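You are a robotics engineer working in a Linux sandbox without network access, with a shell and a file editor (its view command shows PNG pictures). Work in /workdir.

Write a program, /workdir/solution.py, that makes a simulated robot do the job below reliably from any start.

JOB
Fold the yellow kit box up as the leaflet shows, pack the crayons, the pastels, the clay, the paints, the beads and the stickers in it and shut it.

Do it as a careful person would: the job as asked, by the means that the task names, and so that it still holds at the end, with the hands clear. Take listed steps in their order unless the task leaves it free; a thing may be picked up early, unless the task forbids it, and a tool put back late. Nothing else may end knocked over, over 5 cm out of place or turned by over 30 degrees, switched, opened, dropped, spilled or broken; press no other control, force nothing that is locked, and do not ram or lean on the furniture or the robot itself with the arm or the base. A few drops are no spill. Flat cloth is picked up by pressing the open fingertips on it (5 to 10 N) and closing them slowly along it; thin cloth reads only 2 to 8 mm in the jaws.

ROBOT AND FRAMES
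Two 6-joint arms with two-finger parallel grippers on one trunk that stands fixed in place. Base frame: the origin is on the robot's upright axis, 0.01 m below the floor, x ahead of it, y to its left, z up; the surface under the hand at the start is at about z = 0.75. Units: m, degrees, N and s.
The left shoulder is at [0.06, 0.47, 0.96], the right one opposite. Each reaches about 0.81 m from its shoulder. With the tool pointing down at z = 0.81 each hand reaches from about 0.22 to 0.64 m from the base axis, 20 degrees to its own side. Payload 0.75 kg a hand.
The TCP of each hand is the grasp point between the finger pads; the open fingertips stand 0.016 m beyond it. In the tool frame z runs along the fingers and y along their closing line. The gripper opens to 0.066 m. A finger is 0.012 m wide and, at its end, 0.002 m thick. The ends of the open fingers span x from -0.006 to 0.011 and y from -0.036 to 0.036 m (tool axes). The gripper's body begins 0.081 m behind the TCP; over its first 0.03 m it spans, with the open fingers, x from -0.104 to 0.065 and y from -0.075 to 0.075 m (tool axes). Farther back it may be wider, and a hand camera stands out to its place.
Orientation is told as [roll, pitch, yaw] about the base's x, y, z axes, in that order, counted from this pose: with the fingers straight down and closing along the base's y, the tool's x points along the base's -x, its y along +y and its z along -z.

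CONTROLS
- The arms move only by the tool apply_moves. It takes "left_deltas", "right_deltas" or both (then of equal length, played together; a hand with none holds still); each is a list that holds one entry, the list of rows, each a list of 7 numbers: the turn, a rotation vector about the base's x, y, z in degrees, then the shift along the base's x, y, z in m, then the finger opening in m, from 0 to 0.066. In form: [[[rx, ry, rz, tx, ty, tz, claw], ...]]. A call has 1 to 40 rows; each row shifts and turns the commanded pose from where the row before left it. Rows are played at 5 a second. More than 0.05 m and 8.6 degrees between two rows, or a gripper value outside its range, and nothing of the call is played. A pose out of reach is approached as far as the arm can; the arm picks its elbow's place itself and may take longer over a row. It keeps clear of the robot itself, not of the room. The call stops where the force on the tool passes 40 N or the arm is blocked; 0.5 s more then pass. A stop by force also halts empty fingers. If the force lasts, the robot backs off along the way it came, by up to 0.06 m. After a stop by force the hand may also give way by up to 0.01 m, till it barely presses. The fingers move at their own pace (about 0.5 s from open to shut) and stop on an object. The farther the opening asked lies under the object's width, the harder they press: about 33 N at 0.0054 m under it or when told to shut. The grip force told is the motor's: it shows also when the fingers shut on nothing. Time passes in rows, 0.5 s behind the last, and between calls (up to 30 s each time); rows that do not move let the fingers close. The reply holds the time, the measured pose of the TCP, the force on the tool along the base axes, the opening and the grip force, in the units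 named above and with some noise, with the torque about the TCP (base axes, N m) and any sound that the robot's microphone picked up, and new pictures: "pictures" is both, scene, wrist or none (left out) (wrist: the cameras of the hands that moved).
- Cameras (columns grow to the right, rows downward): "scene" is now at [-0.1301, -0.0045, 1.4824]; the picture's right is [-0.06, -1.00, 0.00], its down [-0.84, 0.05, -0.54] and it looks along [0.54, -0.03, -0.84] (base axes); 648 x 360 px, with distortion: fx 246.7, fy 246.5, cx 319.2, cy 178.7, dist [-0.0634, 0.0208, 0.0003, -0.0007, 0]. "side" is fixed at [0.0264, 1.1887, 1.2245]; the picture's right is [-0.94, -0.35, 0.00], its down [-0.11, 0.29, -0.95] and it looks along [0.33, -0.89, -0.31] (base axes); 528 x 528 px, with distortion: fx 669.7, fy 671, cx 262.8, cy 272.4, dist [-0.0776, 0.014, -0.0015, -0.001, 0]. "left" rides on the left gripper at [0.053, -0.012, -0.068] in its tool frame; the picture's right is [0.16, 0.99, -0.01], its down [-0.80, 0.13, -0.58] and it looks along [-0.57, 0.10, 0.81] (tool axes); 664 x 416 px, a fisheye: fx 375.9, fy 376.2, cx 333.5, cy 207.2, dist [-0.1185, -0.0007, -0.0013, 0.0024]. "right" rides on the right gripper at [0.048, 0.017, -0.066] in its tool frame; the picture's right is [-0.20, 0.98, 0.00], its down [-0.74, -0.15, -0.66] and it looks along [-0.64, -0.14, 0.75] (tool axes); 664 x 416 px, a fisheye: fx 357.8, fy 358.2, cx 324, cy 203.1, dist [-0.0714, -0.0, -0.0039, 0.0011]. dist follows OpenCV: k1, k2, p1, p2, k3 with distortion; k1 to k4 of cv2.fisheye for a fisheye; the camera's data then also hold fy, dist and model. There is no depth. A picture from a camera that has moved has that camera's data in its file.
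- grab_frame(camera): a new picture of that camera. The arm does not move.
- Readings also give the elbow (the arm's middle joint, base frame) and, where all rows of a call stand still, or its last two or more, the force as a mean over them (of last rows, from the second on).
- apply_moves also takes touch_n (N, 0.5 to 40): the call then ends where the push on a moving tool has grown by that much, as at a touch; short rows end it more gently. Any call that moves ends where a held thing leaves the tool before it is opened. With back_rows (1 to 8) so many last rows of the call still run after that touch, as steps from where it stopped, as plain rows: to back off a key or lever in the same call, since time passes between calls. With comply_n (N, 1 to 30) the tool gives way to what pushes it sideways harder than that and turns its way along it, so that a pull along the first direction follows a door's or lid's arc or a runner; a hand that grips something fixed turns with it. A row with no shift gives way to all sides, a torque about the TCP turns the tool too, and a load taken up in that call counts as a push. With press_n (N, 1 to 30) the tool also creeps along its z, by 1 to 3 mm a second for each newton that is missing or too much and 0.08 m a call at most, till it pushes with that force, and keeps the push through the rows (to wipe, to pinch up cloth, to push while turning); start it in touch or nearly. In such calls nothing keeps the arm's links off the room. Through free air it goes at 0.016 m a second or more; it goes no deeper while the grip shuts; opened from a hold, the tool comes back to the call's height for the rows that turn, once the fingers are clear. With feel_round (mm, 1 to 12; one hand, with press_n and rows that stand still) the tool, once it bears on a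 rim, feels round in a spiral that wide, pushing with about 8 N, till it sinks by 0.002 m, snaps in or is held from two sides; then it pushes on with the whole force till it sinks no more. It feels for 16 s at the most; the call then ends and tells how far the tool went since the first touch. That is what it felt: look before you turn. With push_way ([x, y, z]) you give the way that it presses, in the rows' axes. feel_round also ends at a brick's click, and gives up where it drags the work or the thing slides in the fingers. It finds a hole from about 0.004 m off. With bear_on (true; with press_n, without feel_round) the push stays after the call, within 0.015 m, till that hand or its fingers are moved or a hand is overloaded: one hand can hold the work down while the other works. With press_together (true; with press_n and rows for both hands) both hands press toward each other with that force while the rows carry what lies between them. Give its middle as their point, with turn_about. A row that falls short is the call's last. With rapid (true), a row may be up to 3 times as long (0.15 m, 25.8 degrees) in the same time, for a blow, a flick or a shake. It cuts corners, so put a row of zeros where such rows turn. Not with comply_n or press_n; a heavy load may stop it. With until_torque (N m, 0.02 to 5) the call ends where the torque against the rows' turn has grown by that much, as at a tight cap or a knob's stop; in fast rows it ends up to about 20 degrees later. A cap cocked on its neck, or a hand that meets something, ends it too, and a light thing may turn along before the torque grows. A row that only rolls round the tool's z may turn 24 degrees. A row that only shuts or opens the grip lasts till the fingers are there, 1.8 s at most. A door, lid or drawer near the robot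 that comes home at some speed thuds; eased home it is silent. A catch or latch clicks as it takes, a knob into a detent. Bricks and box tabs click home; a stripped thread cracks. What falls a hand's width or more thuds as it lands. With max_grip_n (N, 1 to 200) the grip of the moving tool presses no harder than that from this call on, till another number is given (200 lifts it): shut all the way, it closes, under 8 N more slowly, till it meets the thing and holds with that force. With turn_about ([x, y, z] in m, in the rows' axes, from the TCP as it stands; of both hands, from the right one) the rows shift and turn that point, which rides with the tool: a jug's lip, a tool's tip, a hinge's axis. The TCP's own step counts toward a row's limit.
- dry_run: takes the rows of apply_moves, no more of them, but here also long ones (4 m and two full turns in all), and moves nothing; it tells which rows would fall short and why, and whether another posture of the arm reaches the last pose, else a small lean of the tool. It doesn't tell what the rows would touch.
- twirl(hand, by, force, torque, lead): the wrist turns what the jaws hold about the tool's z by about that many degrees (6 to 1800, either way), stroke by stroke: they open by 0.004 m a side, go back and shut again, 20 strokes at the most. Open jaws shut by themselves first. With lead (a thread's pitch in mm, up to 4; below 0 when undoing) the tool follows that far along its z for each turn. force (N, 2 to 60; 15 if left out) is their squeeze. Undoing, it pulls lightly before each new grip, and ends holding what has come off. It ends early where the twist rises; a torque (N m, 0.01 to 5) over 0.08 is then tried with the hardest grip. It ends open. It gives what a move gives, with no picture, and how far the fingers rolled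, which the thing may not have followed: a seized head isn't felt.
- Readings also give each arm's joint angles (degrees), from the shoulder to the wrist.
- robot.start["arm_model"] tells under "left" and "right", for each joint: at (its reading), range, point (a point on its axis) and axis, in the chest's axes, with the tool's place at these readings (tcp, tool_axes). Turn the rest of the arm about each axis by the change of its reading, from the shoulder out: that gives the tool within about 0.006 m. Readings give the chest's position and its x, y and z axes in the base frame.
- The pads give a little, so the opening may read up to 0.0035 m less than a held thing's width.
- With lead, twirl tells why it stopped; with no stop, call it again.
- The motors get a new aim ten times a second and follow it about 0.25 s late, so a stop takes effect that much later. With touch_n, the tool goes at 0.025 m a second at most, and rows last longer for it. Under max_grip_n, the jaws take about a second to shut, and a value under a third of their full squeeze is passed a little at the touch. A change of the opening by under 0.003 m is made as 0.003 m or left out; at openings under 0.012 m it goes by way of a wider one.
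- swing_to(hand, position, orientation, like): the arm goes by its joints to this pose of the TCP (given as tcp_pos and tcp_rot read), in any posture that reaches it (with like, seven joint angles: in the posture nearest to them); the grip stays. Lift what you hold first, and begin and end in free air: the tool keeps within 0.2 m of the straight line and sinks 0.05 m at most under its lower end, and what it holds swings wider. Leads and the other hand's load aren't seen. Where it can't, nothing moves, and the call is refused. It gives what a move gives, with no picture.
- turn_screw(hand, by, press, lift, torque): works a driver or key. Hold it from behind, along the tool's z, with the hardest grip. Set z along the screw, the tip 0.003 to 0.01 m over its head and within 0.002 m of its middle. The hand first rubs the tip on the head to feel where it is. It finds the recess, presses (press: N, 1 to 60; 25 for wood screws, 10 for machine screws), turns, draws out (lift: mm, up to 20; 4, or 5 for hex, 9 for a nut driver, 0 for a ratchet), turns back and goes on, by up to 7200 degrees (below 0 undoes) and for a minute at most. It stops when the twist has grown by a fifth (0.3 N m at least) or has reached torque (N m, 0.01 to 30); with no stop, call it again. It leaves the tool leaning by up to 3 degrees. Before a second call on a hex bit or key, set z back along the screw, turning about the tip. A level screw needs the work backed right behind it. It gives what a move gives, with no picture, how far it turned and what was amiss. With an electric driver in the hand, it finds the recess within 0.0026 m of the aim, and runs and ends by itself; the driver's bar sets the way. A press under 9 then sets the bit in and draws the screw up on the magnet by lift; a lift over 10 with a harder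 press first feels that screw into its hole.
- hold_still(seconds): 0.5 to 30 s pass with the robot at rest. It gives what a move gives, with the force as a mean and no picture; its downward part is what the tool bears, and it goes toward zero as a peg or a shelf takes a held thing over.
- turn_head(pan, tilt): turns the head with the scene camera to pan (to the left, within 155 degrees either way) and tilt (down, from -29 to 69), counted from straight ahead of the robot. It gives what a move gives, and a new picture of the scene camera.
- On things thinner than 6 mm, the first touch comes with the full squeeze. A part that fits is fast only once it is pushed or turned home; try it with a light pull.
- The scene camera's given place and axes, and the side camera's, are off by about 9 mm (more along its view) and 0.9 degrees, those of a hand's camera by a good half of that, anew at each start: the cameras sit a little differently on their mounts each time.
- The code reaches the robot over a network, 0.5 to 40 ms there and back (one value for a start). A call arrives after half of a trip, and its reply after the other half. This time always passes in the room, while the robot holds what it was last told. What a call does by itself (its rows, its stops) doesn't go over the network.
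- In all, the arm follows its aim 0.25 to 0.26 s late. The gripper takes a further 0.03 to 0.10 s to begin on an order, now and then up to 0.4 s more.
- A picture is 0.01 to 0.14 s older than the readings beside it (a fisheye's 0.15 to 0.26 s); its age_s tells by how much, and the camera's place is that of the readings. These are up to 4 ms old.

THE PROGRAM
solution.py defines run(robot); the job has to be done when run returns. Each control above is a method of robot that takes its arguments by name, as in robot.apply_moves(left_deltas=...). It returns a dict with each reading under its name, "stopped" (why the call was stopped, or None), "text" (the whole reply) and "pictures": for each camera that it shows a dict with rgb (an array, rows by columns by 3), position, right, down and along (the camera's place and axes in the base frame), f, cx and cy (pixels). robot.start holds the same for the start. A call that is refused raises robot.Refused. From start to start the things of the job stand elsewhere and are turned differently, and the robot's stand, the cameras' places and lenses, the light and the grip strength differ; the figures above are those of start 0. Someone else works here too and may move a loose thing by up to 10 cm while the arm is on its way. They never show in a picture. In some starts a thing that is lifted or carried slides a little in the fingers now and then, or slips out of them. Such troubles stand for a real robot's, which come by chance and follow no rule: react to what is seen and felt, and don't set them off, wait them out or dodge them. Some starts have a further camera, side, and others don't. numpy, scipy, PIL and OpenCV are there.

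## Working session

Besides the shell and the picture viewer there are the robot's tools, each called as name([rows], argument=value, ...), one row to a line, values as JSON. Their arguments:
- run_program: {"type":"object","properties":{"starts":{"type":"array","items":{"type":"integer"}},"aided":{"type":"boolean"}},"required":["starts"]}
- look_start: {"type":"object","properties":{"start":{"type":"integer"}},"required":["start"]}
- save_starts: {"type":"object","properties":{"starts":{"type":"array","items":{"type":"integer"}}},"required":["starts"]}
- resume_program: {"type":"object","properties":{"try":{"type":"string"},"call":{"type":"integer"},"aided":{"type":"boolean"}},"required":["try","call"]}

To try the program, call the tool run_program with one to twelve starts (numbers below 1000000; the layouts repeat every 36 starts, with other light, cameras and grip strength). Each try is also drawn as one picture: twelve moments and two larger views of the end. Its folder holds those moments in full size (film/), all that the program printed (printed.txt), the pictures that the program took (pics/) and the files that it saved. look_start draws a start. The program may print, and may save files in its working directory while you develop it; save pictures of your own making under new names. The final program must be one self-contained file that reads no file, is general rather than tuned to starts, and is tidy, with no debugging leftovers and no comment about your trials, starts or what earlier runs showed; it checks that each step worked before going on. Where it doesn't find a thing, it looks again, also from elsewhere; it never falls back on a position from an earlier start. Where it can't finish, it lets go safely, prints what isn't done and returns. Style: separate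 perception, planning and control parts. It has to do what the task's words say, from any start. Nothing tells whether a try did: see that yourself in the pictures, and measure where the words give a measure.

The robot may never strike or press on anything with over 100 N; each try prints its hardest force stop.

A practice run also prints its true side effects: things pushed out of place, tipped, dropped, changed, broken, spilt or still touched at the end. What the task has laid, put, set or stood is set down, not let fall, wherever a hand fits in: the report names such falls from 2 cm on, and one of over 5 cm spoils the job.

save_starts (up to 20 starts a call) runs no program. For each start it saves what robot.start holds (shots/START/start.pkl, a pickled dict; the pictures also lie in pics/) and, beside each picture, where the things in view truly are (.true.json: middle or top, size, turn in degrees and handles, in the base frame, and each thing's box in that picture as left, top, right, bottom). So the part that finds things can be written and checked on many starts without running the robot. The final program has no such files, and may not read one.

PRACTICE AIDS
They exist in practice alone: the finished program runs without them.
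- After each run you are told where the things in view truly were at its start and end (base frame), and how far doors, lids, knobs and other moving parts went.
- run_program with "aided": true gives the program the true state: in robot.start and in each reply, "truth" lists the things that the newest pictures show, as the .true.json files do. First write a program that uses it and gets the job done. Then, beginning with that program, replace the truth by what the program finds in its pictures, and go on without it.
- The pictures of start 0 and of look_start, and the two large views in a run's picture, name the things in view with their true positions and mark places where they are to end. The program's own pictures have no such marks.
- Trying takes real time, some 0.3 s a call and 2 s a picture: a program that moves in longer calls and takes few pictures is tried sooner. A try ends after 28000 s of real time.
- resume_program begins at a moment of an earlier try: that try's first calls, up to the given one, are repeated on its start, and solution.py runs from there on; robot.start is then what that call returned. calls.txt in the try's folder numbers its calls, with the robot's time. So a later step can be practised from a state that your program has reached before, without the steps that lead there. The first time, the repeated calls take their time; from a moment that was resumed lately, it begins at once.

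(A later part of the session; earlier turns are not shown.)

run_program(starts=[65,88,115,118,121,124,127,130,133,136,139,142], aided=true)

```text
start 65: the program ran to its end; ended at 1500 s after 673 calls; force stops 0; side effects: none; picture: runs/077_start65/film.png
truly, at the start (base frame, m): yellow kit box middle [0.418, -0.062, 0.741], turned -171.0 degrees; crayons middle [0.288, -0.513, 0.748], turned -105.0 degrees; yellow kit box inside top [0.419, -0.064, 0.742], turned -171.0 degrees; pastels middle [0.279, -0.377, 0.749], turned -12.0 degrees; clay middle [0.44, -0.566, 0.751], turned 178.0 degrees; paints middle [0.493, 0.171, 0.748], turned -168.0 degrees; beads middle [0.592, 0.223, 0.75], turned 22.0 degrees; stickers middle [0.342, 0.329, 0.747], turned 62.0 degrees; yellow kit box wall top middle [0.395, 0.081, 0.741], turned to -0.0 degrees (shut 90.0, open 0.0); yellow kit box front wall middle [0.4, 0.053, 0.741], turned to -0.0 degrees (shut 90.0, open 0.0); yellow kit box inner wall middle [0.391, 0.108, 0.741], turned to 0.0 degrees (shut 90.0, open 0.0); yellow kit box right front ear middle [0.28, 0.034, 0.741], turned to -0.0 degrees (shut 90.0, open 0.0); yellow kit box lid middle [0.454, -0.288, 0.741], turned to 0.0 degrees (shut 90.0, open 0.0); yellow kit box right lid wing middle [0.345, -0.309, 0.741], turned to 0.0 degrees (shut 90.0, open 0.0); yellow kit box back wall middle [0.437, -0.178, 0.741], turned to -0.0 degrees (shut 90.0, open 0.0); yellow kit box right back ear middle [0.317, -0.196, 0.741], turned to 0.0 degrees (shut 90.0, open 0.0)
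truly, at the end (base frame, m): yellow kit box middle [0.348, 0.03, 0.741], turned 175.0 degrees; crayons middle [0.398, 0.051, 0.751], turned 85.0 degrees; yellow kit box inside top [0.348, 0.028, 0.742], turned 175.0 degrees; pastels middle [0.292, -0.009, 0.752], turned 86.0 degrees; clay middle [0.338, 0.056, 0.754], turned 85.0 degrees; paints middle [0.295, 0.076, 0.751], turned 82.0 degrees; beads middle [0.396, -0.024, 0.753], turned -96.0 degrees; stickers middle [0.349, -0.021, 0.75], turned 80.0 degrees; yellow kit box lid middle [0.347, 0.023, 0.787], turned to 94.0 degrees (shut 90.0, open 0.0); yellow kit box right lid wing middle [0.258, 0.034, 0.768], turned to 97.5 degrees (shut 90.0, open 0.0); yellow kit box right side middle [0.252, 0.039, 0.766], turned to 89.6 degrees (shut 90.0, open 0.0); yellow kit box wall top middle [0.356, 0.118, 0.791], turned to 85.5 degrees (shut 90.0, open 0.0); yellow kit box back wall middle [0.339, -0.062, 0.766], turned to 88.2 degrees (shut 90.0, open 0.0); yellow kit box right back ear middle [0.271, -0.051, 0.766], turned to 90.3 degrees (shut 90.0, open 0.0); yellow kit box right front ear middle [0.289, 0.124, 0.766], turned to 89.6 degrees (shut 90.0, open 0.0); yellow kit box left back ear middle [0.408, -0.064, 0.766], turned to 90.3 degrees (shut 90.0, open 0.0)
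truly, parts that move: yellow kit box wall top turns from 90 (shut) to 0 (open) degrees: -0 at the start, -0 to 98.1 on the way, 85.5 at the end; yellow kit box front wall turns from 90 (shut) to 0 (open) degrees: -0 at the start, -0 to 90.3 on the way, 89.4 at the end; yellow kit box inner wall turns from 90 (shut) to 0 (open) degrees: 0 at the start, 0 to 98.1 on the way, 93.6 at the end; yellow kit box right front ear turns from 90 (shut) to 0 (open) degrees: -0 at the start, -13.8 to 135.9 on the way, 89.6 at the end; yellow kit box lid turns from 90 (shut) to 0 (open) degrees: 0 at the start, -0.3 to 94 on the way, 94 at the end; yellow kit box right lid wing turns from 90 (shut) to 0 (open) degrees: 0 at the start, 0 to 167.4 on the way, 97.5 at the end; yellow kit box back wall turns from 90 (shut) to 0 (open) degrees: -0 at the start, -0.2 to 90.5 on the way, 88.2 at the end; yellow kit box right back ear turns from 90 (shut) to 0 (open) degrees: 0 at the start, -13.8 to 155.8 on the way, 90.3 at the end

start 88: the program ran to its end; ended at 1642 s after 732 calls; force stops 0; side effects: none; picture: runs/077_start88/film.png
truly, at the start (base frame, m): yellow kit box middle [0.485, 0.047, 0.747], turned 156.0 degrees; crayons middle [0.467, -0.38, 0.755], turned 139.0 degrees; yellow kit box inside top [0.485, 0.045, 0.748], turned 156.0 degrees; pastels middle [0.382, 0.359, 0.754], turned -19.0 degrees; clay middle [0.503, 0.404, 0.755], turned -52.0 degrees; paints middle [0.617, 0.426, 0.755], turned -146.0 degrees; beads middle [0.362, -0.337, 0.756], turned 76.0 degrees; stickers middle [0.575, -0.216, 0.753], turned 61.0 degrees; yellow kit box right front ear middle [0.422, 0.203, 0.747], turned to -0.0 degrees (shut 90.0, open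 0.0); yellow kit box inner wall middle [0.556, 0.205, 0.747], turned to -0.0 degrees (shut 90.0, open 0.0); yellow kit box wall top middle [0.544, 0.179, 0.747], turned to -0.0 degrees (shut 90.0, open 0.0); yellow kit box front wall middle [0.533, 0.153, 0.747], turned to -0.0 degrees (shut 90.0, open 0.0); yellow kit box right lid wing middle [0.289, -0.12, 0.747], turned to 0.0 degrees (shut 90.0, open 0.0); yellow kit box lid middle [0.392, -0.162, 0.747], turned to 0.0 degrees (shut 90.0, open 0.0); yellow kit box right back ear middle [0.327, -0.01, 0.747], turned to 0.0 degrees (shut 90.0, open 0.0); yellow kit box back wall middle [0.438, -0.06, 0.747], turned to -0.0 degrees (shut 90.0, open 0.0)
truly, at the end (base frame, m): yellow kit box middle [0.387, 0.018, 0.747], turned -169.0 degrees; crayons middle [0.425, 0.05, 0.758], turned 101.0 degrees; yellow kit box inside top [0.387, 0.016, 0.748], turned -169.0 degrees; pastels middle [0.337, -0.032, 0.757], turned 100.0 degrees; clay middle [0.366, 0.047, 0.758], turned 94.0 degrees; paints middle [0.328, 0.043, 0.758], turned -79.0 degrees; beads middle [0.446, -0.03, 0.759], turned -84.0 degrees; stickers middle [0.393, -0.034, 0.756], turned -80.0 degrees; yellow kit box lid middle [0.388, 0.011, 0.794], turned to 94.5 degrees (shut 90.0, open 0.0); yellow kit box right back ear middle [0.337, -0.082, 0.772], turned to 89.6 degrees (shut 90.0, open 0.0); yellow kit box wall top middle [0.37, 0.105, 0.798], turned to 77.1 degrees (shut 90.0, open 0.0); yellow kit box right lid wing middle [0.302, -0.004, 0.774], turned to 101.4 degrees (shut 90.0, open 0.0); yellow kit box right side middle [0.292, -0.001, 0.772], turned to 89.6 degrees (shut 90.0, open 0.0); yellow kit box left lid wing middle [0.475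, 0.031, 0.774], turned to 101.1 degrees (shut 90.0, open 0.0); yellow kit box left side middle [0.482, 0.037, 0.772], turned to 89.6 degrees (shut 90.0, open 0.0); yellow kit box back wall middle [0.405, -0.073, 0.772], turned to 87.7 degrees (shut 90.0, open 0.0)
truly, parts that move: yellow kit box right front ear turns from 90 (shut) to 0 (open) degrees: -0 at the start, -28.6 to 138.7 on the way, 89.6 at the end; yellow kit box inner wall turns from 90 (shut) to 0 (open) degrees: -0 at the start, -1.7 to 110.4 on the way, 101.9 at the end; yellow kit box wall top turns from 90 (shut) to 0 (open) degrees: -0 at the start, -0 to 93.3 on the way, 77.1 at the end; yellow kit box front wall turns from 90 (shut) to 0 (open) degrees: -0 at the start, -0 to 92.7 on the way, 89.6 at the end; yellow kit box right lid wing turns from 90 (shut) to 0 (open) degrees: 0 at the start, 0 to 172 on the way, 101.4 at the end; yellow kit box lid turns from 90 (shut) to 0 (open) degrees: 0 at the start, -1.7 to 94.5 on the way, 94.5 at the end; yellow kit box right back ear turns from 90 (shut) to 0 (open) degrees: 0 at the start, -28.6 to 158.3 on the way, 89.6 at the end; yellow kit box back wall turns from 90 (shut) to 0 (open) degrees: -0 at the start, -0.1 to 90.5 on the way, 87.7 at the end

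start 115: the program ran to its end; ended at 1484 s after 659 calls; force stops 0; side effects: none; picture: runs/077_start115/film.png
truly, at the start (base frame, m): yellow kit box middle [0.388, 0.007, 0.734], turned -169.0 degrees; crayons middle [0.537, 0.321, 0.741], turned -49.0 degrees; yellow kit box inside top [0.389, 0.006, 0.736], turned -169.0 degrees; pastels middle [0.523, -0.476, 0.743], turned -64.0 degrees; clay middle [0.432, -0.452, 0.743], turned 159.0 degrees; paints middle [0.379, 0.346, 0.741], turned 5.0 degrees; beads middle [0.431, 0.293, 0.743], turned -88.0 degrees; stickers middle [0.335, -0.374, 0.74], turned 150.0 degrees; yellow kit box wall top middle [0.36, 0.15, 0.734], turned to -0.0 degrees (shut 90.0, open 0.0); yellow kit box front wall middle [0.365, 0.122, 0.734], turned to -0.0 degrees (shut 90.0, open 0.0); yellow kit box inner wall middle [0.354, 0.177, 0.734], turned to 0.0 degrees (shut 90.0, open 0.0); yellow kit box left front ear middle [0.484, 0.146, 0.734], turned to -0.0 degrees (shut 90.0, open 0.0); yellow kit box right front ear middle [0.246, 0.099, 0.734], turned to -0.0 degrees (shut 90.0, open 0.0); yellow kit box left side middle [0.508, 0.031, 0.734], turned to 0.0 degrees (shut 90.0, open 0.0); yellow kit box right side middle [0.269, -0.017, 0.734], turned to 0.0 degrees (shut 90.0, open 0.0); yellow kit box right lid wing middle [0.324, -0.242, 0.734], turned to 0.0 degrees (shut 90.0, open 0.0)
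truly, at the end (base frame, m): yellow kit box middle [0.358, 0.055, 0.734], turned -171.0 degrees; crayons middle [0.405, 0.09, 0.744], turned -79.0 degrees; yellow kit box inside top [0.358, 0.054, 0.736], turned -171.0 degrees; pastels middle [0.316, 0.001, 0.746], turned 100.0 degrees; clay middle [0.347, 0.081, 0.746], turned 101.0 degrees; paints middle [0.293, 0.084, 0.744], turned -79.0 degrees; beads middle [0.423, 0.009, 0.746], turned 99.0 degrees; stickers middle [0.375, 0.002, 0.743], turned -79.0 degrees; yellow kit box lid middle [0.359, 0.049, 0.782], turned to 93.2 degrees (shut 90.0, open 0.0); yellow kit box wall top middle [0.344, 0.143, 0.785], turned to 81.9 degrees (shut 90.0, open 0.0); yellow kit box right back ear middle [0.305, -0.043, 0.759], turned to 90.0 degrees (shut 90.0, open 0.0); yellow kit box left lid wing middle [0.446, 0.066, 0.763], turned to 101.0 degrees (shut 90.0, open 0.0); yellow kit box lid flap middle [0.345, 0.135, 0.76], turned to 86.6 degrees (shut 90.0, open 0.0); yellow kit box inner wall middle [0.344, 0.139, 0.76], turned to 97.2 degrees (shut 90.0, open 0.0); yellow kit box front wall middle [0.343, 0.146, 0.759], turned to 89.5 degrees (shut 90.0, open 0.0); yellow kit box left side middle [0.454, 0.071, 0.759], turned to 89.4 degrees (shut 90.0, open 0.0)
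truly, parts that move: yellow kit box wall top turns from 90 (shut) to 0 (open) degrees: -0 at the start, -0 to 97.2 on the way, 81.9 at the end; yellow kit box front wall turns from 90 (shut) to 0 (open) degrees: -0 at the start, -0 to 91.5 on the way, 89.5 at the end; yellow kit box inner wall turns from 90 (shut) to 0 (open) degrees: 0 at the start, 0 to 109.4 on the way, 97.2 at the end; yellow kit box left front ear turns from 90 (shut) to 0 (open) degrees: -0 at the start, -27.9 to 140.6 on the way, 89.6 at the end; yellow kit box right front ear turns from 90 (shut) to 0 (open) degrees: -0 at the start, -20.2 to 139 on the way, 89.6 at the end; yellow kit box left side turns from 90 (shut) to 0 (open) degrees: 0 at the start, 0 to 146.8 on the way, 89.4 at the end; yellow kit box right side turns from 90 (shut) to 0 (open) degrees: 0 at the start, 0 to 143.4 on the way, 88.9 at the end; yellow kit box right lid wing turns from 90 (shut) to 0 (open) degrees: 0 at the start, 0 to 172 on the way, 101.6 at the end

start 118: the program ran to its end; ended at 1566 s after 718 calls; force stops 0; side effects: none; picture: runs/077_start118/film.png
truly, at the start (base frame, m): yellow kit box middle [0.459, 0.161, 0.751], turned 166.0 degrees; crayons middle [0.479, -0.405, 0.758], turned 91.0 degrees; yellow kit box inside top [0.459, 0.159, 0.752], turned 166.0 degrees; pastels middle [0.37, -0.285, 0.759], turned 24.0 degrees; clay middle [0.528, 0.454, 0.76], turned 43.0 degrees; paints middle [0.47, 0.523, 0.758], turned 104.0 degrees; beads middle [0.614, -0.296, 0.761], turned 159.0 degrees; stickers middle [0.347, 0.467, 0.758], turned -142.0 degrees; yellow kit box right front ear middle [0.369, 0.303, 0.751], turned to -0.0 degrees (shut 90.0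, open 0.0); yellow kit box front wall middle [0.487, 0.274, 0.751], turned to -0.0 degrees (shut 90.0, open 0.0); yellow kit box wall top middle [0.493, 0.302, 0.751], turned to -0.0 degrees (shut 90.0, open 0.0); yellow kit box right side middle [0.341, 0.189, 0.751], turned to 0.0 degrees (shut 90.0, open 0.0); yellow kit box inner wall middle [0.5, 0.329, 0.751], turned to 0.0 degrees (shut 90.0, open 0.0); yellow kit box right lid wing middle [0.297, -0.038, 0.751], turned to 0.0 degrees (shut 90.0, open 0.0); yellow kit box left front ear middle [0.605, 0.246, 0.751], turned to -0.0 degrees (shut 90.0, open 0.0); yellow kit box lid middle [0.406, -0.061, 0.751], turned to 0.0 degrees (shut 90.0, open 0.0)
truly, at the end (base frame, m): yellow kit box middle [0.369, -0.013, 0.751], turned 179.0 degrees; crayons middle [0.417, 0.009, 0.761], turned -92.0 degrees; yellow kit box inside top [0.369, -0.014, 0.752], turned 179.0 degrees; pastels middle [0.315, -0.056, 0.762], turned 88.0 degrees; clay middle [0.358, 0.022, 0.763], turned -96.0 degrees; paints middle [0.313, 0.027, 0.761], turned 88.0 degrees; beads middle [0.42, -0.07, 0.764], turned 89.0 degrees; stickers middle [0.369, -0.062, 0.761], turned -92.0 degrees; yellow kit box right lid wing middle [0.28, -0.015, 0.778], turned to 97.8 degrees (shut 90.0, open 0.0); yellow kit box right side middle [0.273, -0.011, 0.776], turned to 89.6 degrees (shut 90.0, open 0.0); yellow kit box right back ear middle [0.299, -0.099, 0.776], turned to 90.0 degrees (shut 90.0, open 0.0); yellow kit box back wall middle [0.367, -0.105, 0.776], turned to 87.9 degrees (shut 90.0, open 0.0); yellow kit box lid middle [0.369, -0.019, 0.797], turned to 94.3 degrees (shut 90.0, open 0.0); yellow kit box right front ear middle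 [0.304, 0.077, 0.776], turned to 89.6 degrees (shut 90.0, open 0.0); yellow kit box wall top middle [0.371, 0.076, 0.801], turned to 80.1 degrees (shut 90.0, open 0.0); yellow kit box left back ear middle [0.436, -0.102, 0.776], turned to 90.0 degrees (shut 90.0, open 0.0)
truly, parts that move: yellow kit box right front ear turns from 90 (shut) to 0 (open) degrees: -0 at the start, -0.5 to 143.3 on the way, 89.6 at the end; yellow kit box front wall turns from 90 (shut) to 0 (open) degrees: -0 at the start, -0 to 90.2 on the way, 89.5 at the end; yellow kit box wall top turns from 90 (shut) to 0 (open) degrees: -0 at the start, -0 to 92.6 on the way, 80.1 at the end; yellow kit box right side turns from 90 (shut) to 0 (open) degrees: 0 at the start, 0 to 140.6 on the way, 89.6 at the end; yellow kit box inner wall turns from 90 (shut) to 0 (open) degrees: 0 at the start, 0 to 109 on the way, 99 at the end; yellow kit box right lid wing turns from 90 (shut) to 0 (open) degrees: 0 at the start, 0 to 168.8 on the way, 97.8 at the end; yellow kit box left front ear turns from 90 (shut) to 0 (open) degrees: -0 at the start, -27.9 to 136.1 on the way, 89.6 at the end; yellow kit box lid turns from 90 (shut) to 0 (open) degrees: 0 at the start, -1.9 to 94.3 on the way, 94.3 at the end

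start 121: the program ran to its end; ended at 1784 s after 772 calls; force stops 2, the hardest at 42 N; side effects: none; picture: runs/077_start121/film.png
truly, at the start (base frame, m): yellow kit box middle [0.427, 0.007, 0.742], turned 177.0 degrees; crayons middle [0.321, -0.401, 0.75], turned 152.0 degrees; yellow kit box inside top [0.427, 0.005, 0.744], turned 177.0 degrees; pastels middle [0.452, -0.434, 0.75], turned 82.0 degrees; clay middle [0.381, 0.391, 0.751], turned -132.0 degrees; paints middle [0.679, -0.338, 0.75], turned 122.0 degrees; beads middle [0.411, 0.242, 0.751], turned -165.0 degrees; stickers middle [0.262, 0.245, 0.749], turned -24.0 degrees; yellow kit box right front ear middle [0.311, 0.13, 0.742], turned to -0.0 degrees (shut 90.0, open 0.0); yellow kit box right side middle [0.305, 0.012, 0.742], turned to 0.0 degrees (shut 90.0, open 0.0); yellow kit box front wall middle [0.433, 0.123, 0.742], turned to -0.0 degrees (shut 90.0, open 0.0); yellow kit box wall top middle [0.434, 0.152, 0.742], turned to -0.0 degrees (shut 90.0, open 0.0); yellow kit box inner wall middle [0.435, 0.179, 0.742], turned to 0.0 degrees (shut 90.0, open 0.0); yellow kit box right back ear middle [0.3, -0.104, 0.742], turned to 0.0 degrees (shut 90.0, open 0.0); yellow kit box right lid wing middle [0.304, -0.219, 0.742], turned to 0.0 degrees (shut 90.0, open 0.0); yellow kit box back wall middle [0.421, -0.11, 0.742], turned to -0.0 degrees (shut 90.0, open 0.0)
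truly, at the end (base frame, m): yellow kit box middle [0.393, 0.004, 0.742], turned -172.0 degrees; crayons middle [0.437, 0.037, 0.753], turned 99.0 degrees; yellow kit box inside top [0.394, 0.002, 0.744], turned -172.0 degrees; pastels middle [0.353, -0.048, 0.753], turned 99.0 degrees; clay middle [0.383, 0.038, 0.754], turned 103.0 degrees; paints middle [0.336, 0.028, 0.753], turned -80.0 degrees; beads middle [0.456, -0.04, 0.754], turned -81.0 degrees; stickers middle [0.413, -0.05, 0.752], turned 95.0 degrees; yellow kit box lid middle [0.394, -0.003, 0.79], turned to 94.1 degrees (shut 90.0, open 0.0); yellow kit box right lid wing middle [0.305, -0.014, 0.77], turned to 96.4 degrees (shut 90.0, open 0.0); yellow kit box right side middle [0.298, -0.01, 0.767], turned to 89.5 degrees (shut 90.0, open 0.0); yellow kit box wall top middle [0.381, 0.091, 0.793], turned to 82.1 degrees (shut 90.0, open 0.0); yellow kit box right back ear middle [0.338, -0.094, 0.768], turned to 89.5 degrees (shut 90.0, open 0.0); yellow kit box back wall middle [0.407, -0.088, 0.767], turned to 87.6 degrees (shut 90.0, open 0.0); yellow kit box right front ear middle [0.314, 0.081, 0.768], turned to 89.6 degrees (shut 90.0, open 0.0); yellow kit box inner wall middle [0.381, 0.088, 0.769], turned to 97.0 degrees (shut 90.0, open 0.0)
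truly, parts that move: yellow kit box right front ear turns from 90 (shut) to 0 (open) degrees: -0 at the start, -31.4 to 141.5 on the way, 89.6 at the end; yellow kit box right side turns from 90 (shut) to 0 (open) degrees: 0 at the start, 0 to 147.6 on the way, 89.5 at the end; yellow kit box front wall turns from 90 (shut) to 0 (open) degrees: -0 at the start, -0 to 91.5 on the way, 89.5 at the end; yellow kit box wall top turns from 90 (shut) to 0 (open) degrees: -0 at the start, -0 to 96.6 on the way, 82.1 at the end; yellow kit box inner wall turns from 90 (shut) to 0 (open) degrees: 0 at the start, 0 to 108.6 on the way, 97 at the end; yellow kit box right back ear turns from 90 (shut) to 0 (open) degrees: 0 at the start, -31.3 to 157 on the way, 89.5 at the end; yellow kit box right lid wing turns from 90 (shut) to 0 (open) degrees: 0 at the start, 0 to 164.3 on the way, 96.4 at the end; yellow kit box back wall turns from 90 (shut) to 0 (open) degrees: -0 at the start, -0.3 to 90.5 on the way, 87.6 at the end

start 124: the program ran to its end; ended at 1555 s after 698 calls; force stops 0; side effects: none; picture: runs/077_start124/film.png
truly, at the start (base frame, m): yellow kit box middle [0.485, 0.047, 0.747], turned 156.0 degrees; crayons middle [0.467, -0.38, 0.755], turned 139.0 degrees; yellow kit box inside top [0.485, 0.045, 0.748], turned 156.0 degrees; pastels middle [0.382, 0.359, 0.754], turned -19.0 degrees; clay middle [0.503, 0.404, 0.755], turned -52.0 degrees; paints middle [0.617, 0.426, 0.755], turned -146.0 degrees; beads middle [0.362, -0.337, 0.756], turned 76.0 degrees; stickers middle [0.575, -0.216, 0.753], turned 61.0 degrees; yellow kit box right front ear middle [0.422, 0.203, 0.747], turned to -0.0 degrees (shut 90.0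, open 0.0); yellow kit box right side middle [0.374, 0.096, 0.747], turned to 0.0 degrees (shut 90.0, open 0.0); yellow kit box front wall middle [0.533, 0.153, 0.747], turned to -0.0 degrees (shut 90.0, open 0.0); yellow kit box wall top middle [0.544, 0.179, 0.747], turned to -0.0 degrees (shut 90.0, open 0.0); yellow kit box inner wall middle [0.556, 0.205, 0.747], turned to -0.0 degrees (shut 90.0, open 0.0); yellow kit box right lid wing middle [0.289, -0.12, 0.747], turned to 0.0 degrees (shut 90.0, open 0.0); yellow kit box right back ear middle [0.327, -0.01, 0.747], turned to 0.0 degrees (shut 90.0, open 0.0); yellow kit box lid middle [0.392, -0.162, 0.747], turned to 0.0 degrees (shut 90.0, open 0.0)
truly, at the end (base frame, m): yellow kit box middle [0.424, 0.034, 0.747], turned 158.0 degrees; crayons middle [0.482, 0.034, 0.768], turned 69.0 degrees; yellow kit box inside top [0.424, 0.032, 0.748], turned 158.0 degrees; pastels middle [0.363, 0.014, 0.757], turned 68.0 degrees; clay middle [0.444, 0.055, 0.758], turned -111.0 degrees; paints middle [0.393, 0.093, 0.758], turned -112.0 degrees; beads middle [0.455, -0.036, 0.759], turned -111.0 degrees; stickers middle [0.405, -0.018, 0.756], turned -112.0 degrees; yellow kit box wall top middle [0.457, 0.116, 0.797], turned to 81.9 degrees (shut 90.0, open 0.0); yellow kit box right front ear middle [0.395, 0.141, 0.772], turned to 89.6 degrees (shut 90.0, open 0.0); yellow kit box lid middle [0.422, 0.027, 0.794], turned to 94.3 degrees (shut 90.0, open 0.0); yellow kit box inner wall middle [0.456, 0.113, 0.773], turned to 97.2 degrees (shut 90.0, open 0.0); yellow kit box front wall middle [0.458, 0.119, 0.772], turned to 89.5 degrees (shut 90.0, open 0.0); yellow kit box lid flap middle [0.454, 0.108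, 0.77], turned to 85.4 degrees (shut 90.0, open 0.0); yellow kit box right lid wing middle [0.34, 0.063, 0.774], turned to 97.0 degrees (shut 90.0, open 0.0); yellow kit box right side middle [0.335, 0.07, 0.772], turned to 89.6 degrees (shut 90.0, open 0.0)
truly, parts that move: yellow kit box right front ear turns from 90 (shut) to 0 (open) degrees: -0 at the start, -50.9 to 134.6 on the way, 89.6 at the end; yellow kit box right side turns from 90 (shut) to 0 (open) degrees: 0 at the start, 0 to 152.5 on the way, 89.6 at the end; yellow kit box front wall turns from 90 (shut) to 0 (open) degrees: -0 at the start, -0 to 90.9 on the way, 89.5 at the end; yellow kit box wall top turns from 90 (shut) to 0 (open) degrees: -0 at the start, -0 to 97.9 on the way, 81.9 at the end; yellow kit box inner wall turns from 90 (shut) to 0 (open) degrees: -0 at the start, -0 to 109.2 on the way, 97.2 at the end; yellow kit box right lid wing turns from 90 (shut) to 0 (open) degrees: 0 at the start, 0 to 166.3 on the way, 97 at the end; yellow kit box right back ear turns from 90 (shut) to 0 (open) degrees: 0 at the start, -50.8 to 159.3 on the way, 89.7 at the end; yellow kit box lid turns from 90 (shut) to 0 (open) degrees: 0 at the start, -1.9 to 94.3 on the way, 94.3 at the end

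start 127: the program ran to its end; ended at 1414 s after 632 calls; force stops 0; side effects: none; picture: runs/077_start127/film.png
truly, at the start (base frame, m): yellow kit box middle [0.41, 0.016, 0.734], turned 145.0 degrees; crayons middle [0.361, 0.414, 0.741], turned -37.0 degrees; yellow kit box inside top [0.409, 0.014, 0.735], turned 145.0 degrees; pastels middle [0.519, -0.51, 0.741], turned 64.0 degrees; clay middle [0.373, -0.466, 0.742], turned 57.0 degrees; paints middle [0.461, 0.434, 0.742], turned -2.0 degrees; beads middle [0.569, -0.354, 0.744], turned 15.0 degrees; stickers middle [0.367, 0.301, 0.74], turned -74.0 degrees; yellow kit box left lid wing middle [0.368, -0.238, 0.734], turned to 0.0 degrees (shut 90.0, open 0.0); yellow kit box left back ear middle [0.443, -0.149, 0.734], turned to 0.0 degrees (shut 90.0, open 0.0); yellow kit box lid middle [0.279, -0.171, 0.734], turned to -0.0 degrees (shut 90.0, open 0.0); yellow kit box back wall middle [0.343, -0.08, 0.734], turned to -0.0 degrees (shut 90.0, open 0.0); yellow kit box lid flap middle [0.218, -0.259, 0.734], turned to 0.0 degrees (shut 90.0, open 0.0); yellow kit box left side middle [0.51, -0.054, 0.734], turned to 0.0 degrees (shut 90.0, open 0.0); yellow kit box right side middle [0.311, 0.086, 0.734], turned to 0.0 degrees (shut 90.0, open 0.0); yellow kit box right lid wing middle [0.186, -0.11, 0.734], turned to 0.0 degrees (shut 90.0, open 0.0)
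truly, at the end (base frame, m): yellow kit box middle [0.356, 0.031, 0.734], turned -177.0 degrees; crayons middle [0.404, 0.063, 0.744], turned 94.0 degrees; yellow kit box inside top [0.356, 0.03, 0.735], turned -177.0 degrees; pastels middle [0.308, -0.011, 0.744], turned 94.0 degrees; clay middle [0.345, 0.06, 0.745], turned -87.0 degrees; paints middle [0.297, 0.068, 0.745], turned -87.0 degrees; beads middle [0.415, -0.022, 0.747], turned 93.0 degrees; stickers middle [0.363, -0.019, 0.743], turned 93.0 degrees; yellow kit box lid middle [0.356, 0.024, 0.78], turned to 94.5 degrees (shut 90.0, open 0.0); yellow kit box right back ear middle [0.293, -0.061, 0.759], turned to 89.7 degrees (shut 90.0, open 0.0); yellow kit box wall top middle [0.351, 0.12, 0.784], turned to 82.3 degrees (shut 90.0, open 0.0); yellow kit box right lid wing middle [0.267, 0.022, 0.761], turned to 97.0 degrees (shut 90.0, open 0.0); yellow kit box right side middle [0.259, 0.026, 0.759], turned to 89.6 degrees (shut 90.0, open 0.0); yellow kit box left lid wing middle [0.444, 0.032, 0.761], turned to 100.8 degrees (shut 90.0, open 0.0); yellow kit box inner wall middle [0.351, 0.116, 0.76], turned to 96.8 degrees (shut 90.0, open 0.0); yellow kit box lid flap middle [0.351, 0.111, 0.757], turned to 85.3 degrees (shut 90.0, open 0.0)
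truly, parts that move: yellow kit box left lid wing turns from 90 (shut) to 0 (open) degrees: 0 at the start, 0 to 172 on the way, 100.8 at the end; yellow kit box left back ear turns from 90 (shut) to 0 (open) degrees: 0 at the start, -27.9 to 147.4 on the way, 89.7 at the end; yellow kit box lid turns from 90 (shut) to 0 (open) degrees: -0 at the start, -1.8 to 94.5 on the way, 94.5 at the end; yellow kit box back wall turns from 90 (shut) to 0 (open) degrees: -0 at the start, -0.5 to 90.5 on the way, 87.7 at the end; yellow kit box lid flap turns from 90 (shut) to 0 (open) degrees: 0 at the start, 0 to 105.6 on the way, 85.3 at the end; yellow kit box left side turns from 90 (shut) to 0 (open) degrees: 0 at the start, 0 to 146.7 on the way, 88.9 at the end; yellow kit box right side turns from 90 (shut) to 0 (open) degrees: 0 at the start, 0 to 149.1 on the way, 89.6 at the end; yellow kit box right lid wing turns from 90 (shut) to 0 (open) degrees: 0 at the start, 0 to 167.5 on the way, 97 at the end

start 130: the program ran to its end; ended at 1800 s after 813 calls; force stops 0; side effects: none; picture: runs/077_start130/film.png
truly, at the start (base frame, m): yellow kit box middle [0.364, 0.208, 0.736], turned -179.0 degrees; crayons middle [0.417, 0.517, 0.743], turned 122.0 degrees; yellow kit box inside top [0.364, 0.207, 0.738], turned -179.0 degrees; pastels middle [0.438, -0.211, 0.744], turned 129.0 degrees; clay middle [0.269, 0.457, 0.745], turned 68.0 degrees; paints middle [0.242, 0.55, 0.744], turned 112.0 degrees; beads middle [0.388, -0.304, 0.745], turned -6.0 degrees; stickers middle [0.543, -0.378, 0.743], turned 26.0 degrees; yellow kit box right lid wing middle [0.256, -0.025, 0.736], turned to 0.0 degrees (shut 90.0, open 0.0);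 yellow kit box front wall middle [0.363, 0.325, 0.736], turned to -0.0 degrees (shut 90.0, open 0.0); yellow kit box wall top middle [0.363, 0.353, 0.736], turned to -0.0 degrees (shut 90.0, open 0.0); yellow kit box lid middle [0.367, -0.02, 0.736], turned to 0.0 degrees (shut 90.0, open 0.0); yellow kit box inner wall middle [0.362, 0.381, 0.736], turned to 0.0 degrees (shut 90.0, open 0.0); yellow kit box right back ear middle [0.244, 0.091, 0.736], turned to 0.0 degrees (shut 90.0, open 0.0); yellow kit box right front ear middle [0.241, 0.324, 0.736], turned to -0.0 degrees (shut 90.0, open 0.0); yellow kit box back wall middle [0.366, 0.092, 0.736], turned to -0.0 degrees (shut 90.0, open 0.0)
truly, at the end (base frame, m): yellow kit box middle [0.333, 0.072, 0.736], turned -175.0 degrees; crayons middle [0.378, 0.104, 0.746], turned 95.0 degrees; yellow kit box inside top [0.333, 0.07, 0.738], turned -175.0 degrees; pastels middle [0.285, 0.024, 0.747], turned 95.0 degrees; clay middle [0.321, 0.103, 0.748], turned -85.0 degrees; paints middle [0.274, 0.107, 0.747], turned 95.0 degrees; beads middle [0.389, 0.023, 0.748], turned 95.0 degrees; stickers middle [0.543, -0.378, 0.743], turned 26.0 degrees; yellow kit box lid flap middle [0.361, -0.252, 0.754], turned to 59.2 degrees (shut 90.0, open 0.0); yellow kit box left lid wing middle [0.441, -0.152, 0.756], turned to 100.0 degrees (shut 90.0, open 0.0); yellow kit box lid middle [0.353, -0.156, 0.736], turned to -0.0 degrees (shut 90.0, open 0.0); yellow kit box right lid wing middle [0.265, -0.167, 0.756], turned to 101.6 degrees (shut 90.0, open 0.0); yellow kit box left front ear middle [0.393, 0.166, 0.762], turned to 89.6 degrees (shut 90.0, open 0.0); yellow kit box wall top middle [0.326, 0.16, 0.787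], turned to 79.3 degrees (shut 90.0, open 0.0); yellow kit box front wall middle [0.326, 0.163, 0.762], turned to 89.5 degrees (shut 90.0, open 0.0); yellow kit box inner wall middle [0.326, 0.156, 0.763], turned to 99.8 degrees (shut 90.0, open 0.0)
truly, parts that move: yellow kit box right lid wing turns from 90 (shut) to 0 (open) degrees: 0 at the start, 0 to 172 on the way, 101.6 at the end; yellow kit box front wall turns from 90 (shut) to 0 (open) degrees: -0 at the start, -0 to 90 on the way, 89.5 at the end; yellow kit box wall top turns from 90 (shut) to 0 (open) degrees: -0 at the start, -0 to 91.7 on the way, 79.3 at the end; yellow kit box lid turns from 90 (shut) to 0 (open) degrees: 0 at the start, 0 to 0.2 on the way, -0 at the end; yellow kit box inner wall turns from 90 (shut) to 0 (open) degrees: 0 at the start, -0.2 to 110.5 on the way, 99.8 at the end; yellow kit box right back ear turns from 90 (shut) to 0 (open) degrees: 0 at the start, -62.4 to 150.5 on the way, 88.4 at the end; yellow kit box right front ear turns from 90 (shut) to 0 (open) degrees: -0 at the start, -59.8 to 138 on the way, 89.8 at the end; yellow kit box back wall turns from 90 (shut) to 0 (open) degrees: -0 at the start, -0.4 to 0.9 on the way, 0 at the end

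start 133: the program ran to its end; ended at 1686 s after 766 calls; force stops 0; side effects: none; picture: runs/077_start133/film.png
truly, at the start (base frame, m): yellow kit box middle [0.452, 0.08, 0.751], turned 155.0 degrees; crayons middle [0.543, -0.365, 0.758], turned -6.0 degrees; yellow kit box inside top [0.452, 0.078, 0.753], turned 155.0 degrees; pastels middle [0.631, -0.272, 0.759], turned 95.0 degrees; clay middle [0.465, -0.451, 0.761], turned 36.0 degrees; paints middle [0.39, 0.479, 0.759], turned -134.0 degrees; beads middle [0.692, 0.36, 0.76], turned 148.0 degrees; stickers middle [0.312, 0.22, 0.757], turned -94.0 degrees; yellow kit box right front ear middle [0.393, 0.238, 0.751], turned to -0.0 degrees (shut 90.0, open 0.0); yellow kit box right side middle [0.343, 0.132, 0.751], turned to 0.0 degrees (shut 90.0, open 0.0); yellow kit box front wall middle [0.503, 0.185, 0.751], turned to -0.0 degrees (shut 90.0, open 0.0); yellow kit box wall top middle [0.515, 0.211, 0.751], turned to -0.0 degrees (shut 90.0, open 0.0); yellow kit box inner wall middle [0.527, 0.236, 0.751], turned to -0.0 degrees (shut 90.0, open 0.0); yellow kit box lid middle [0.354, -0.126, 0.751], turned to -0.0 degrees (shut 90.0, open 0.0); yellow kit box lid flap middle [0.308, -0.223, 0.751], turned to 0.0 degrees (shut 90.0, open 0.0); yellow kit box right lid wing middle [0.252, -0.081, 0.751], turned to 0.0 degrees (shut 90.0, open 0.0)
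truly, at the end (base frame, m): yellow kit box middle [0.397, -0.016, 0.751], turned 178.0 degrees; crayons middle [0.448, 0.009, 0.761], turned -92.0 degrees; yellow kit box inside top [0.397, -0.017, 0.753], turned 178.0 degrees; pastels middle [0.346, -0.054, 0.762], turned 88.0 degrees; clay middle [0.39, 0.012, 0.764], turned -92.0 degrees; paints middle [0.343, 0.023, 0.762], turned 87.0 degrees; beads middle [0.447, -0.064, 0.763], turned 87.0 degrees; stickers middle [0.399, -0.068, 0.76], turned 85.0 degrees; yellow kit box right back ear middle [0.325, -0.101, 0.776], turned to 89.6 degrees (shut 90.0, open 0.0); yellow kit box right lid wing middle [0.308, -0.017, 0.779], turned to 101.2 degrees (shut 90.0, open 0.0); yellow kit box right side middle [0.3, -0.012, 0.776], turned to 89.5 degrees (shut 90.0, open 0.0); yellow kit box lid middle [0.396, -0.023, 0.799], turned to 94.0 degrees (shut 90.0, open 0.0); yellow kit box back wall middle [0.393, -0.108, 0.776], turned to 87.7 degrees (shut 90.0, open 0.0); yellow kit box right front ear middle [0.333, 0.075, 0.776], turned to 89.6 degrees (shut 90.0, open 0.0); yellow kit box wall top middle [0.4, 0.073, 0.802], turned to 82.1 degrees (shut 90.0, open 0.0); yellow kit box left back ear middle [0.462, -0.107, 0.776], turned to 89.7 degrees (shut 90.0, open 0.0)
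truly, parts that move: yellow kit box right front ear turns from 90 (shut) to 0 (open) degrees: -0 at the start, -40.6 to 135.9 on the way, 89.6 at the end; yellow kit box right side turns from 90 (shut) to 0 (open) degrees: 0 at the start, 0 to 149.8 on the way, 89.5 at the end; yellow kit box front wall turns from 90 (shut) to 0 (open) degrees: -0 at the start, -0 to 91.5 on the way, 89.5 at the end; yellow kit box wall top turns from 90 (shut) to 0 (open) degrees: -0 at the start, -0 to 97.2 on the way, 82.1 at the end; yellow kit box inner wall turns from 90 (shut) to 0 (open) degrees: -0 at the start, -0.1 to 109.3 on the way, 97 at the end; yellow kit box lid turns from 90 (shut) to 0 (open) degrees: -0 at the start, -1.9 to 94 on the way, 94 at the end; yellow kit box lid flap turns from 90 (shut) to 0 (open) degrees: 0 at the start, 0 to 103.9 on the way, 85.8 at the end; yellow kit box right lid wing turns from 90 (shut) to 0 (open) degrees: 0 at the start, 0 to 172 on the way, 101.2 at the end

start 136: the program ran to its end; ended at 1521 s after 685 calls; force stops 1, the hardest at 40 N; side effects: none; picture: runs/077_start136/film.png
truly, at the start (base frame, m): yellow kit box middle [0.427, 0.01, 0.75], turned 157.0 degrees; crayons middle [0.464, 0.423, 0.757], turned -38.0 degrees; yellow kit box inside top [0.427, 0.009, 0.752], turned 157.0 degrees; pastels middle [0.489, -0.404, 0.758], turned -56.0 degrees; clay middle [0.59, -0.393, 0.759], turned -148.0 degrees; paints middle [0.689, 0.338, 0.757], turned -158.0 degrees; beads middle [0.397, -0.473, 0.76], turned 130.0 degrees; stickers middle [0.467, 0.27, 0.756], turned 62.0 degrees; yellow kit box right side middle [0.316, 0.058, 0.75], turned to 0.0 degrees (shut 90.0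, open 0.0); yellow kit box lid middle [0.337, -0.199, 0.75], turned to 0.0 degrees (shut 90.0, open 0.0); yellow kit box right lid wing middle [0.233, -0.158, 0.75], turned to 0.0 degrees (shut 90.0, open 0.0); yellow kit box back wall middle [0.381, -0.097, 0.75], turned to -0.0 degrees (shut 90.0, open 0.0); yellow kit box right back ear middle [0.27, -0.049, 0.75], turned to 0.0 degrees (shut 90.0, open 0.0); yellow kit box right front ear middle [0.362, 0.166, 0.75], turned to -0.0 degrees (shut 90.0, open 0.0); yellow kit box lid flap middle [0.295, -0.298, 0.75], turned to 0.0 degrees (shut 90.0, open 0.0); yellow kit box left lid wing middle [0.438, -0.247, 0.75], turned to 0.0 degrees (shut 90.0, open 0.0)
truly, at the end (base frame, m): yellow kit box middle [0.404, 0.026, 0.75], turned -175.0 degrees; crayons middle [0.447, 0.055, 0.76], turned 95.0 degrees; yellow kit box inside top [0.404, 0.024, 0.752], turned -175.0 degrees; pastels middle [0.354, -0.022, 0.761], turned -82.0 degrees; clay middle [0.395, 0.051, 0.762], turned -86.0 degrees; paints middle [0.345, 0.059, 0.76], turned -84.0 degrees; beads middle [0.464, -0.026, 0.763], turned -86.0 degrees; stickers middle [0.41, -0.028, 0.759], turned 94.0 degrees; yellow kit box lid middle [0.405, 0.019, 0.797], turned to 94.4 degrees (shut 90.0, open 0.0); yellow kit box wall top middle [0.397, 0.114, 0.801], turned to 81.2 degrees (shut 90.0, open 0.0); yellow kit box right back ear middle [0.343, -0.068, 0.775], turned to 89.7 degrees (shut 90.0, open 0.0); yellow kit box left lid wing middle [0.492, 0.029, 0.778], turned to 101.2 degrees (shut 90.0, open 0.0); yellow kit box inner wall middle [0.397, 0.11, 0.777], turned to 97.9 degrees (shut 90.0, open 0.0); yellow kit box lid flap middle [0.397, 0.106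, 0.773], turned to 85.4 degrees (shut 90.0, open 0.0); yellow kit box front wall middle [0.396, 0.117, 0.775], turned to 89.5 degrees (shut 90.0, open 0.0); yellow kit box left side middle [0.5, 0.034, 0.775], turned to 89.6 degrees (shut 90.0, open 0.0)
truly, parts that move: yellow kit box right side turns from 90 (shut) to 0 (open) degrees: 0 at the start, 0 to 151.2 on the way, 89.2 at the end; yellow kit box lid turns from 90 (shut) to 0 (open) degrees: 0 at the start, -0.6 to 94.4 on the way, 94.4 at the end; yellow kit box right lid wing turns from 90 (shut) to 0 (open) degrees: 0 at the start, 0 to 172 on the way, 101.6 at the end; yellow kit box back wall turns from 90 (shut) to 0 (open) degrees: -0 at the start, -0.1 to 90.5 on the way, 87.8 at the end; yellow kit box right back ear turns from 90 (shut) to 0 (open) degrees: 0 at the start, -46.1 to 156.6 on the way, 89.7 at the end; yellow kit box right front ear turns from 90 (shut) to 0 (open) degrees: -0 at the start, -46.1 to 140.5 on the way, 89.6 at the end; yellow kit box lid flap turns from 90 (shut) to 0 (open) degrees: 0 at the start, 0 to 110.9 on the way, 85.4 at the end; yellow kit box left lid wing turns from 90 (shut) to 0 (open) degrees: 0 at the start, 0 to 172 on the way, 101.2 at the end

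start 139: the program ran to its end; ended at 1558 s after 681 calls; force stops 1, the hardest at 40 N; side effects: none; picture: runs/077_start139/film.png
truly, at the start (base frame, m): yellow kit box middle [0.428, 0.065, 0.751], turned 174.0 degrees; crayons middle [0.372, 0.35, 0.758], turned 63.0 degrees; yellow kit box inside top [0.427, 0.063, 0.752], turned 174.0 degrees; pastels middle [0.612, 0.346, 0.758], turned 122.0 degrees; clay middle [0.422, -0.427, 0.759], turned -94.0 degrees; paints middle [0.48, 0.443, 0.759], turned 109.0 degrees; beads middle [0.52, -0.445, 0.76], turned -150.0 degrees; stickers middle [0.369, -0.345, 0.758], turned 164.0 degrees; yellow kit box right front ear middle [0.319, 0.194, 0.751], turned to -0.0 degrees (shut 90.0, open 0.0); yellow kit box right side middle [0.307, 0.078, 0.751], turned to 0.0 degrees (shut 90.0, open 0.0); yellow kit box front wall middle [0.44, 0.181, 0.751], turned to -0.0 degrees (shut 90.0, open 0.0); yellow kit box wall top middle [0.443, 0.209, 0.751], turned to -0.0 degrees (shut 90.0, open 0.0); yellow kit box inner wall middle [0.446, 0.237, 0.751], turned to 0.0 degrees (shut 90.0, open 0.0); yellow kit box right back ear middle [0.295, -0.038, 0.751], turned to 0.0 degrees (shut 90.0, open 0.0); yellow kit box right lid wing middle [0.292, -0.154, 0.751], turned to 0.0 degrees (shut 90.0, open 0.0); yellow kit box back wall middle [0.415, -0.051, 0.751], turned to -0.0 degrees (shut 90.0, open 0.0)
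truly, at the end (base frame, m): yellow kit box middle [0.347, 0.032, 0.751], turned -173.0 degrees; crayons middle [0.392, 0.067, 0.761], turned -81.0 degrees; yellow kit box inside top [0.347, 0.03, 0.752], turned -173.0 degrees; pastels middle [0.296, -0.013, 0.761], turned 97.0 degrees; clay middle [0.333, 0.059, 0.762], turned 97.0 degrees; paints middle [0.283, 0.062, 0.762], turned 96.0 degrees; beads middle [0.406, -0.018, 0.763], turned -84.0 degrees; stickers middle [0.354, -0.024, 0.761], turned -84.0 degrees; yellow kit box lid middle [0.347, 0.025, 0.798], turned to 93.5 degrees (shut 90.0, open 0.0); yellow kit box wall top middle [0.335, 0.119, 0.801], turned to 83.8 degrees (shut 90.0, open 0.0); yellow kit box right back ear middle [0.29, -0.065, 0.776], turned to 89.8 degrees (shut 90.0, open 0.0); yellow kit box left lid wing middle [0.435, 0.039, 0.779], turned to 101.0 degrees (shut 90.0, open 0.0); yellow kit box lid flap middle [0.336, 0.111, 0.775], turned to 86.3 degrees (shut 90.0, open 0.0); yellow kit box left side middle [0.443, 0.044, 0.776], turned to 89.5 degrees (shut 90.0, open 0.0); yellow kit box inner wall middle [0.336, 0.116, 0.777], turned to 95.3 degrees (shut 90.0, open 0.0); yellow kit box front wall middle [0.335, 0.123, 0.776], turned to 89.5 degrees (shut 90.0, open 0.0)
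truly, parts that move: yellow kit box right front ear turns from 90 (shut) to 0 (open) degrees: -0 at the start, -28.9 to 137.8 on the way, 89.6 at the end; yellow kit box right side turns from 90 (shut) to 0 (open) degrees: 0 at the start, 0 to 147.1 on the way, 89 at the end; yellow kit box front wall turns from 90 (shut) to 0 (open) degrees: -0 at the start, -0 to 92.5 on the way, 89.5 at the end; yellow kit box wall top turns from 90 (shut) to 0 (open) degrees: -0 at the start, -0 to 99.6 on the way, 83.8 at the end; yellow kit box inner wall turns from 90 (shut) to 0 (open) degrees: 0 at the start, 0 to 99.6 on the way, 95.3 at the end; yellow kit box right back ear turns from 90 (shut) to 0 (open) degrees: 0 at the start, -28.9 to 157.1 on the way, 89.8 at the end; yellow kit box right lid wing turns from 90 (shut) to 0 (open) degrees: 0 at the start, 0 to 164.8 on the way, 97.2 at the end; yellow kit box back wall turns from 90 (shut) to 0 (open) degrees: -0 at the start, -0.3 to 90.5 on the way, 88 at the end

start 142: the program ran to its end; ended at 1614 s after 706 calls; force stops 1, the hardest at 53 N; side effects: none; picture: runs/077_start142/film.png
truly, at the start (base frame, m): yellow kit box middle [0.432, -0.041, 0.732], turned -172.0 degrees; crayons middle [0.546, 0.324, 0.739], turned 9.0 degrees; yellow kit box inside top [0.432, -0.043, 0.733], turned -172.0 degrees; pastels middle [0.459, -0.485, 0.741], turned -139.0 degrees; clay middle [0.311, -0.361, 0.741], turned 98.0 degrees; paints middle [0.365, 0.345, 0.74], turned -8.0 degrees; beads middle [0.316, -0.513, 0.74], turned 120.0 degrees; stickers middle [0.648, 0.284, 0.739], turned -147.0 degrees; yellow kit box right back ear middle [0.328, -0.174, 0.732], turned to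 0.0 degrees (shut 90.0, open 0.0); yellow kit box right lid wing middle [0.355, -0.286, 0.732], turned to 0.0 degrees (shut 90.0, open 0.0); yellow kit box back wall middle [0.449, -0.157, 0.732], turned to -0.0 degrees (shut 90.0, open 0.0); yellow kit box lid middle [0.465, -0.267, 0.732], turned to 0.0 degrees (shut 90.0, open 0.0); yellow kit box right front ear middle [0.295, 0.057, 0.732], turned to -0.0 degrees (shut 90.0, open 0.0); yellow kit box front wall middle [0.415, 0.074, 0.732], turned to -0.0 degrees (shut 90.0, open 0.0); yellow kit box wall top middle [0.411, 0.102, 0.732], turned to -0.0 degrees (shut 90.0, open 0.0); yellow kit box inner wall middle [0.407, 0.13, 0.732], turned to 0.0 degrees (shut 90.0, open 0.0)
truly, at the end (base frame, m): yellow kit box middle [0.353, 0.059, 0.732], turned -179.0 degrees; crayons middle [0.402, 0.088, 0.742], turned -89.0 degrees; yellow kit box inside top [0.353, 0.057, 0.733], turned -179.0 degrees; pastels middle [0.302, 0.016, 0.744], turned -90.0 degrees; clay middle [0.344, 0.085, 0.744], turned -89.0 degrees; paints middle [0.296, 0.099, 0.743], turned -89.0 degrees; beads middle [0.407, 0.004, 0.743], turned -89.0 degrees; stickers middle [0.357, 0.008, 0.742], turned 90.0 degrees; yellow kit box right back ear middle [0.285, -0.03, 0.757], turned to 89.7 degrees (shut 90.0, open 0.0); yellow kit box back wall middle [0.354, -0.033, 0.757], turned to 87.7 degrees (shut 90.0, open 0.0); yellow kit box right side middle [0.256, 0.058, 0.757], turned to 89.6 degrees (shut 90.0, open 0.0); yellow kit box right lid wing middle [0.265, 0.054, 0.76], turned to 102.7 degrees (shut 90.0, open 0.0); yellow kit box lid middle [0.353, 0.052, 0.779], turned to 94.2 degrees (shut 90.0, open 0.0); yellow kit box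 right front ear middle [0.284, 0.147, 0.757], turned to 89.6 degrees (shut 90.0, open 0.0); yellow kit box left back ear middle [0.423, -0.028, 0.757], turned to 89.7 degrees (shut 90.0, open 0.0); yellow kit box wall top middle [0.352, 0.148, 0.783], turned to 80.9 degrees (shut 90.0, open 0.0)
truly, parts that move: yellow kit box right back ear turns from 90 (shut) to 0 (open) degrees: 0 at the start, -6.1 to 156.4 on the way, 89.7 at the end; yellow kit box right lid wing turns from 90 (shut) to 0 (open) degrees: 0 at the start, 0 to 172 on the way, 102.7 at the end; yellow kit box back wall turns from 90 (shut) to 0 (open) degrees: -0 at the start, -0.4 to 90.5 on the way, 87.7 at the end; yellow kit box lid turns from 90 (shut) to 0 (open) degrees: 0 at the start, -1.8 to 94.2 on the way, 94.2 at the end; yellow kit box right front ear turns from 90 (shut) to 0 (open) degrees: -0 at the start, -6.1 to 141.7 on the way, 89.6 at the end; yellow kit box front wall turns from 90 (shut) to 0 (open) degrees: -0 at the start, -0 to 90.5 on the way, 89.5 at the end; yellow kit box wall top turns from 90 (shut) to 0 (open) degrees: -0 at the start, -0 to 95.2 on the way, 80.9 at the end; yellow kit box inner wall turns from 90 (shut) to 0 (open) degrees: 0 at the start, 0 to 110.1 on the way, 98.1 at the end
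```

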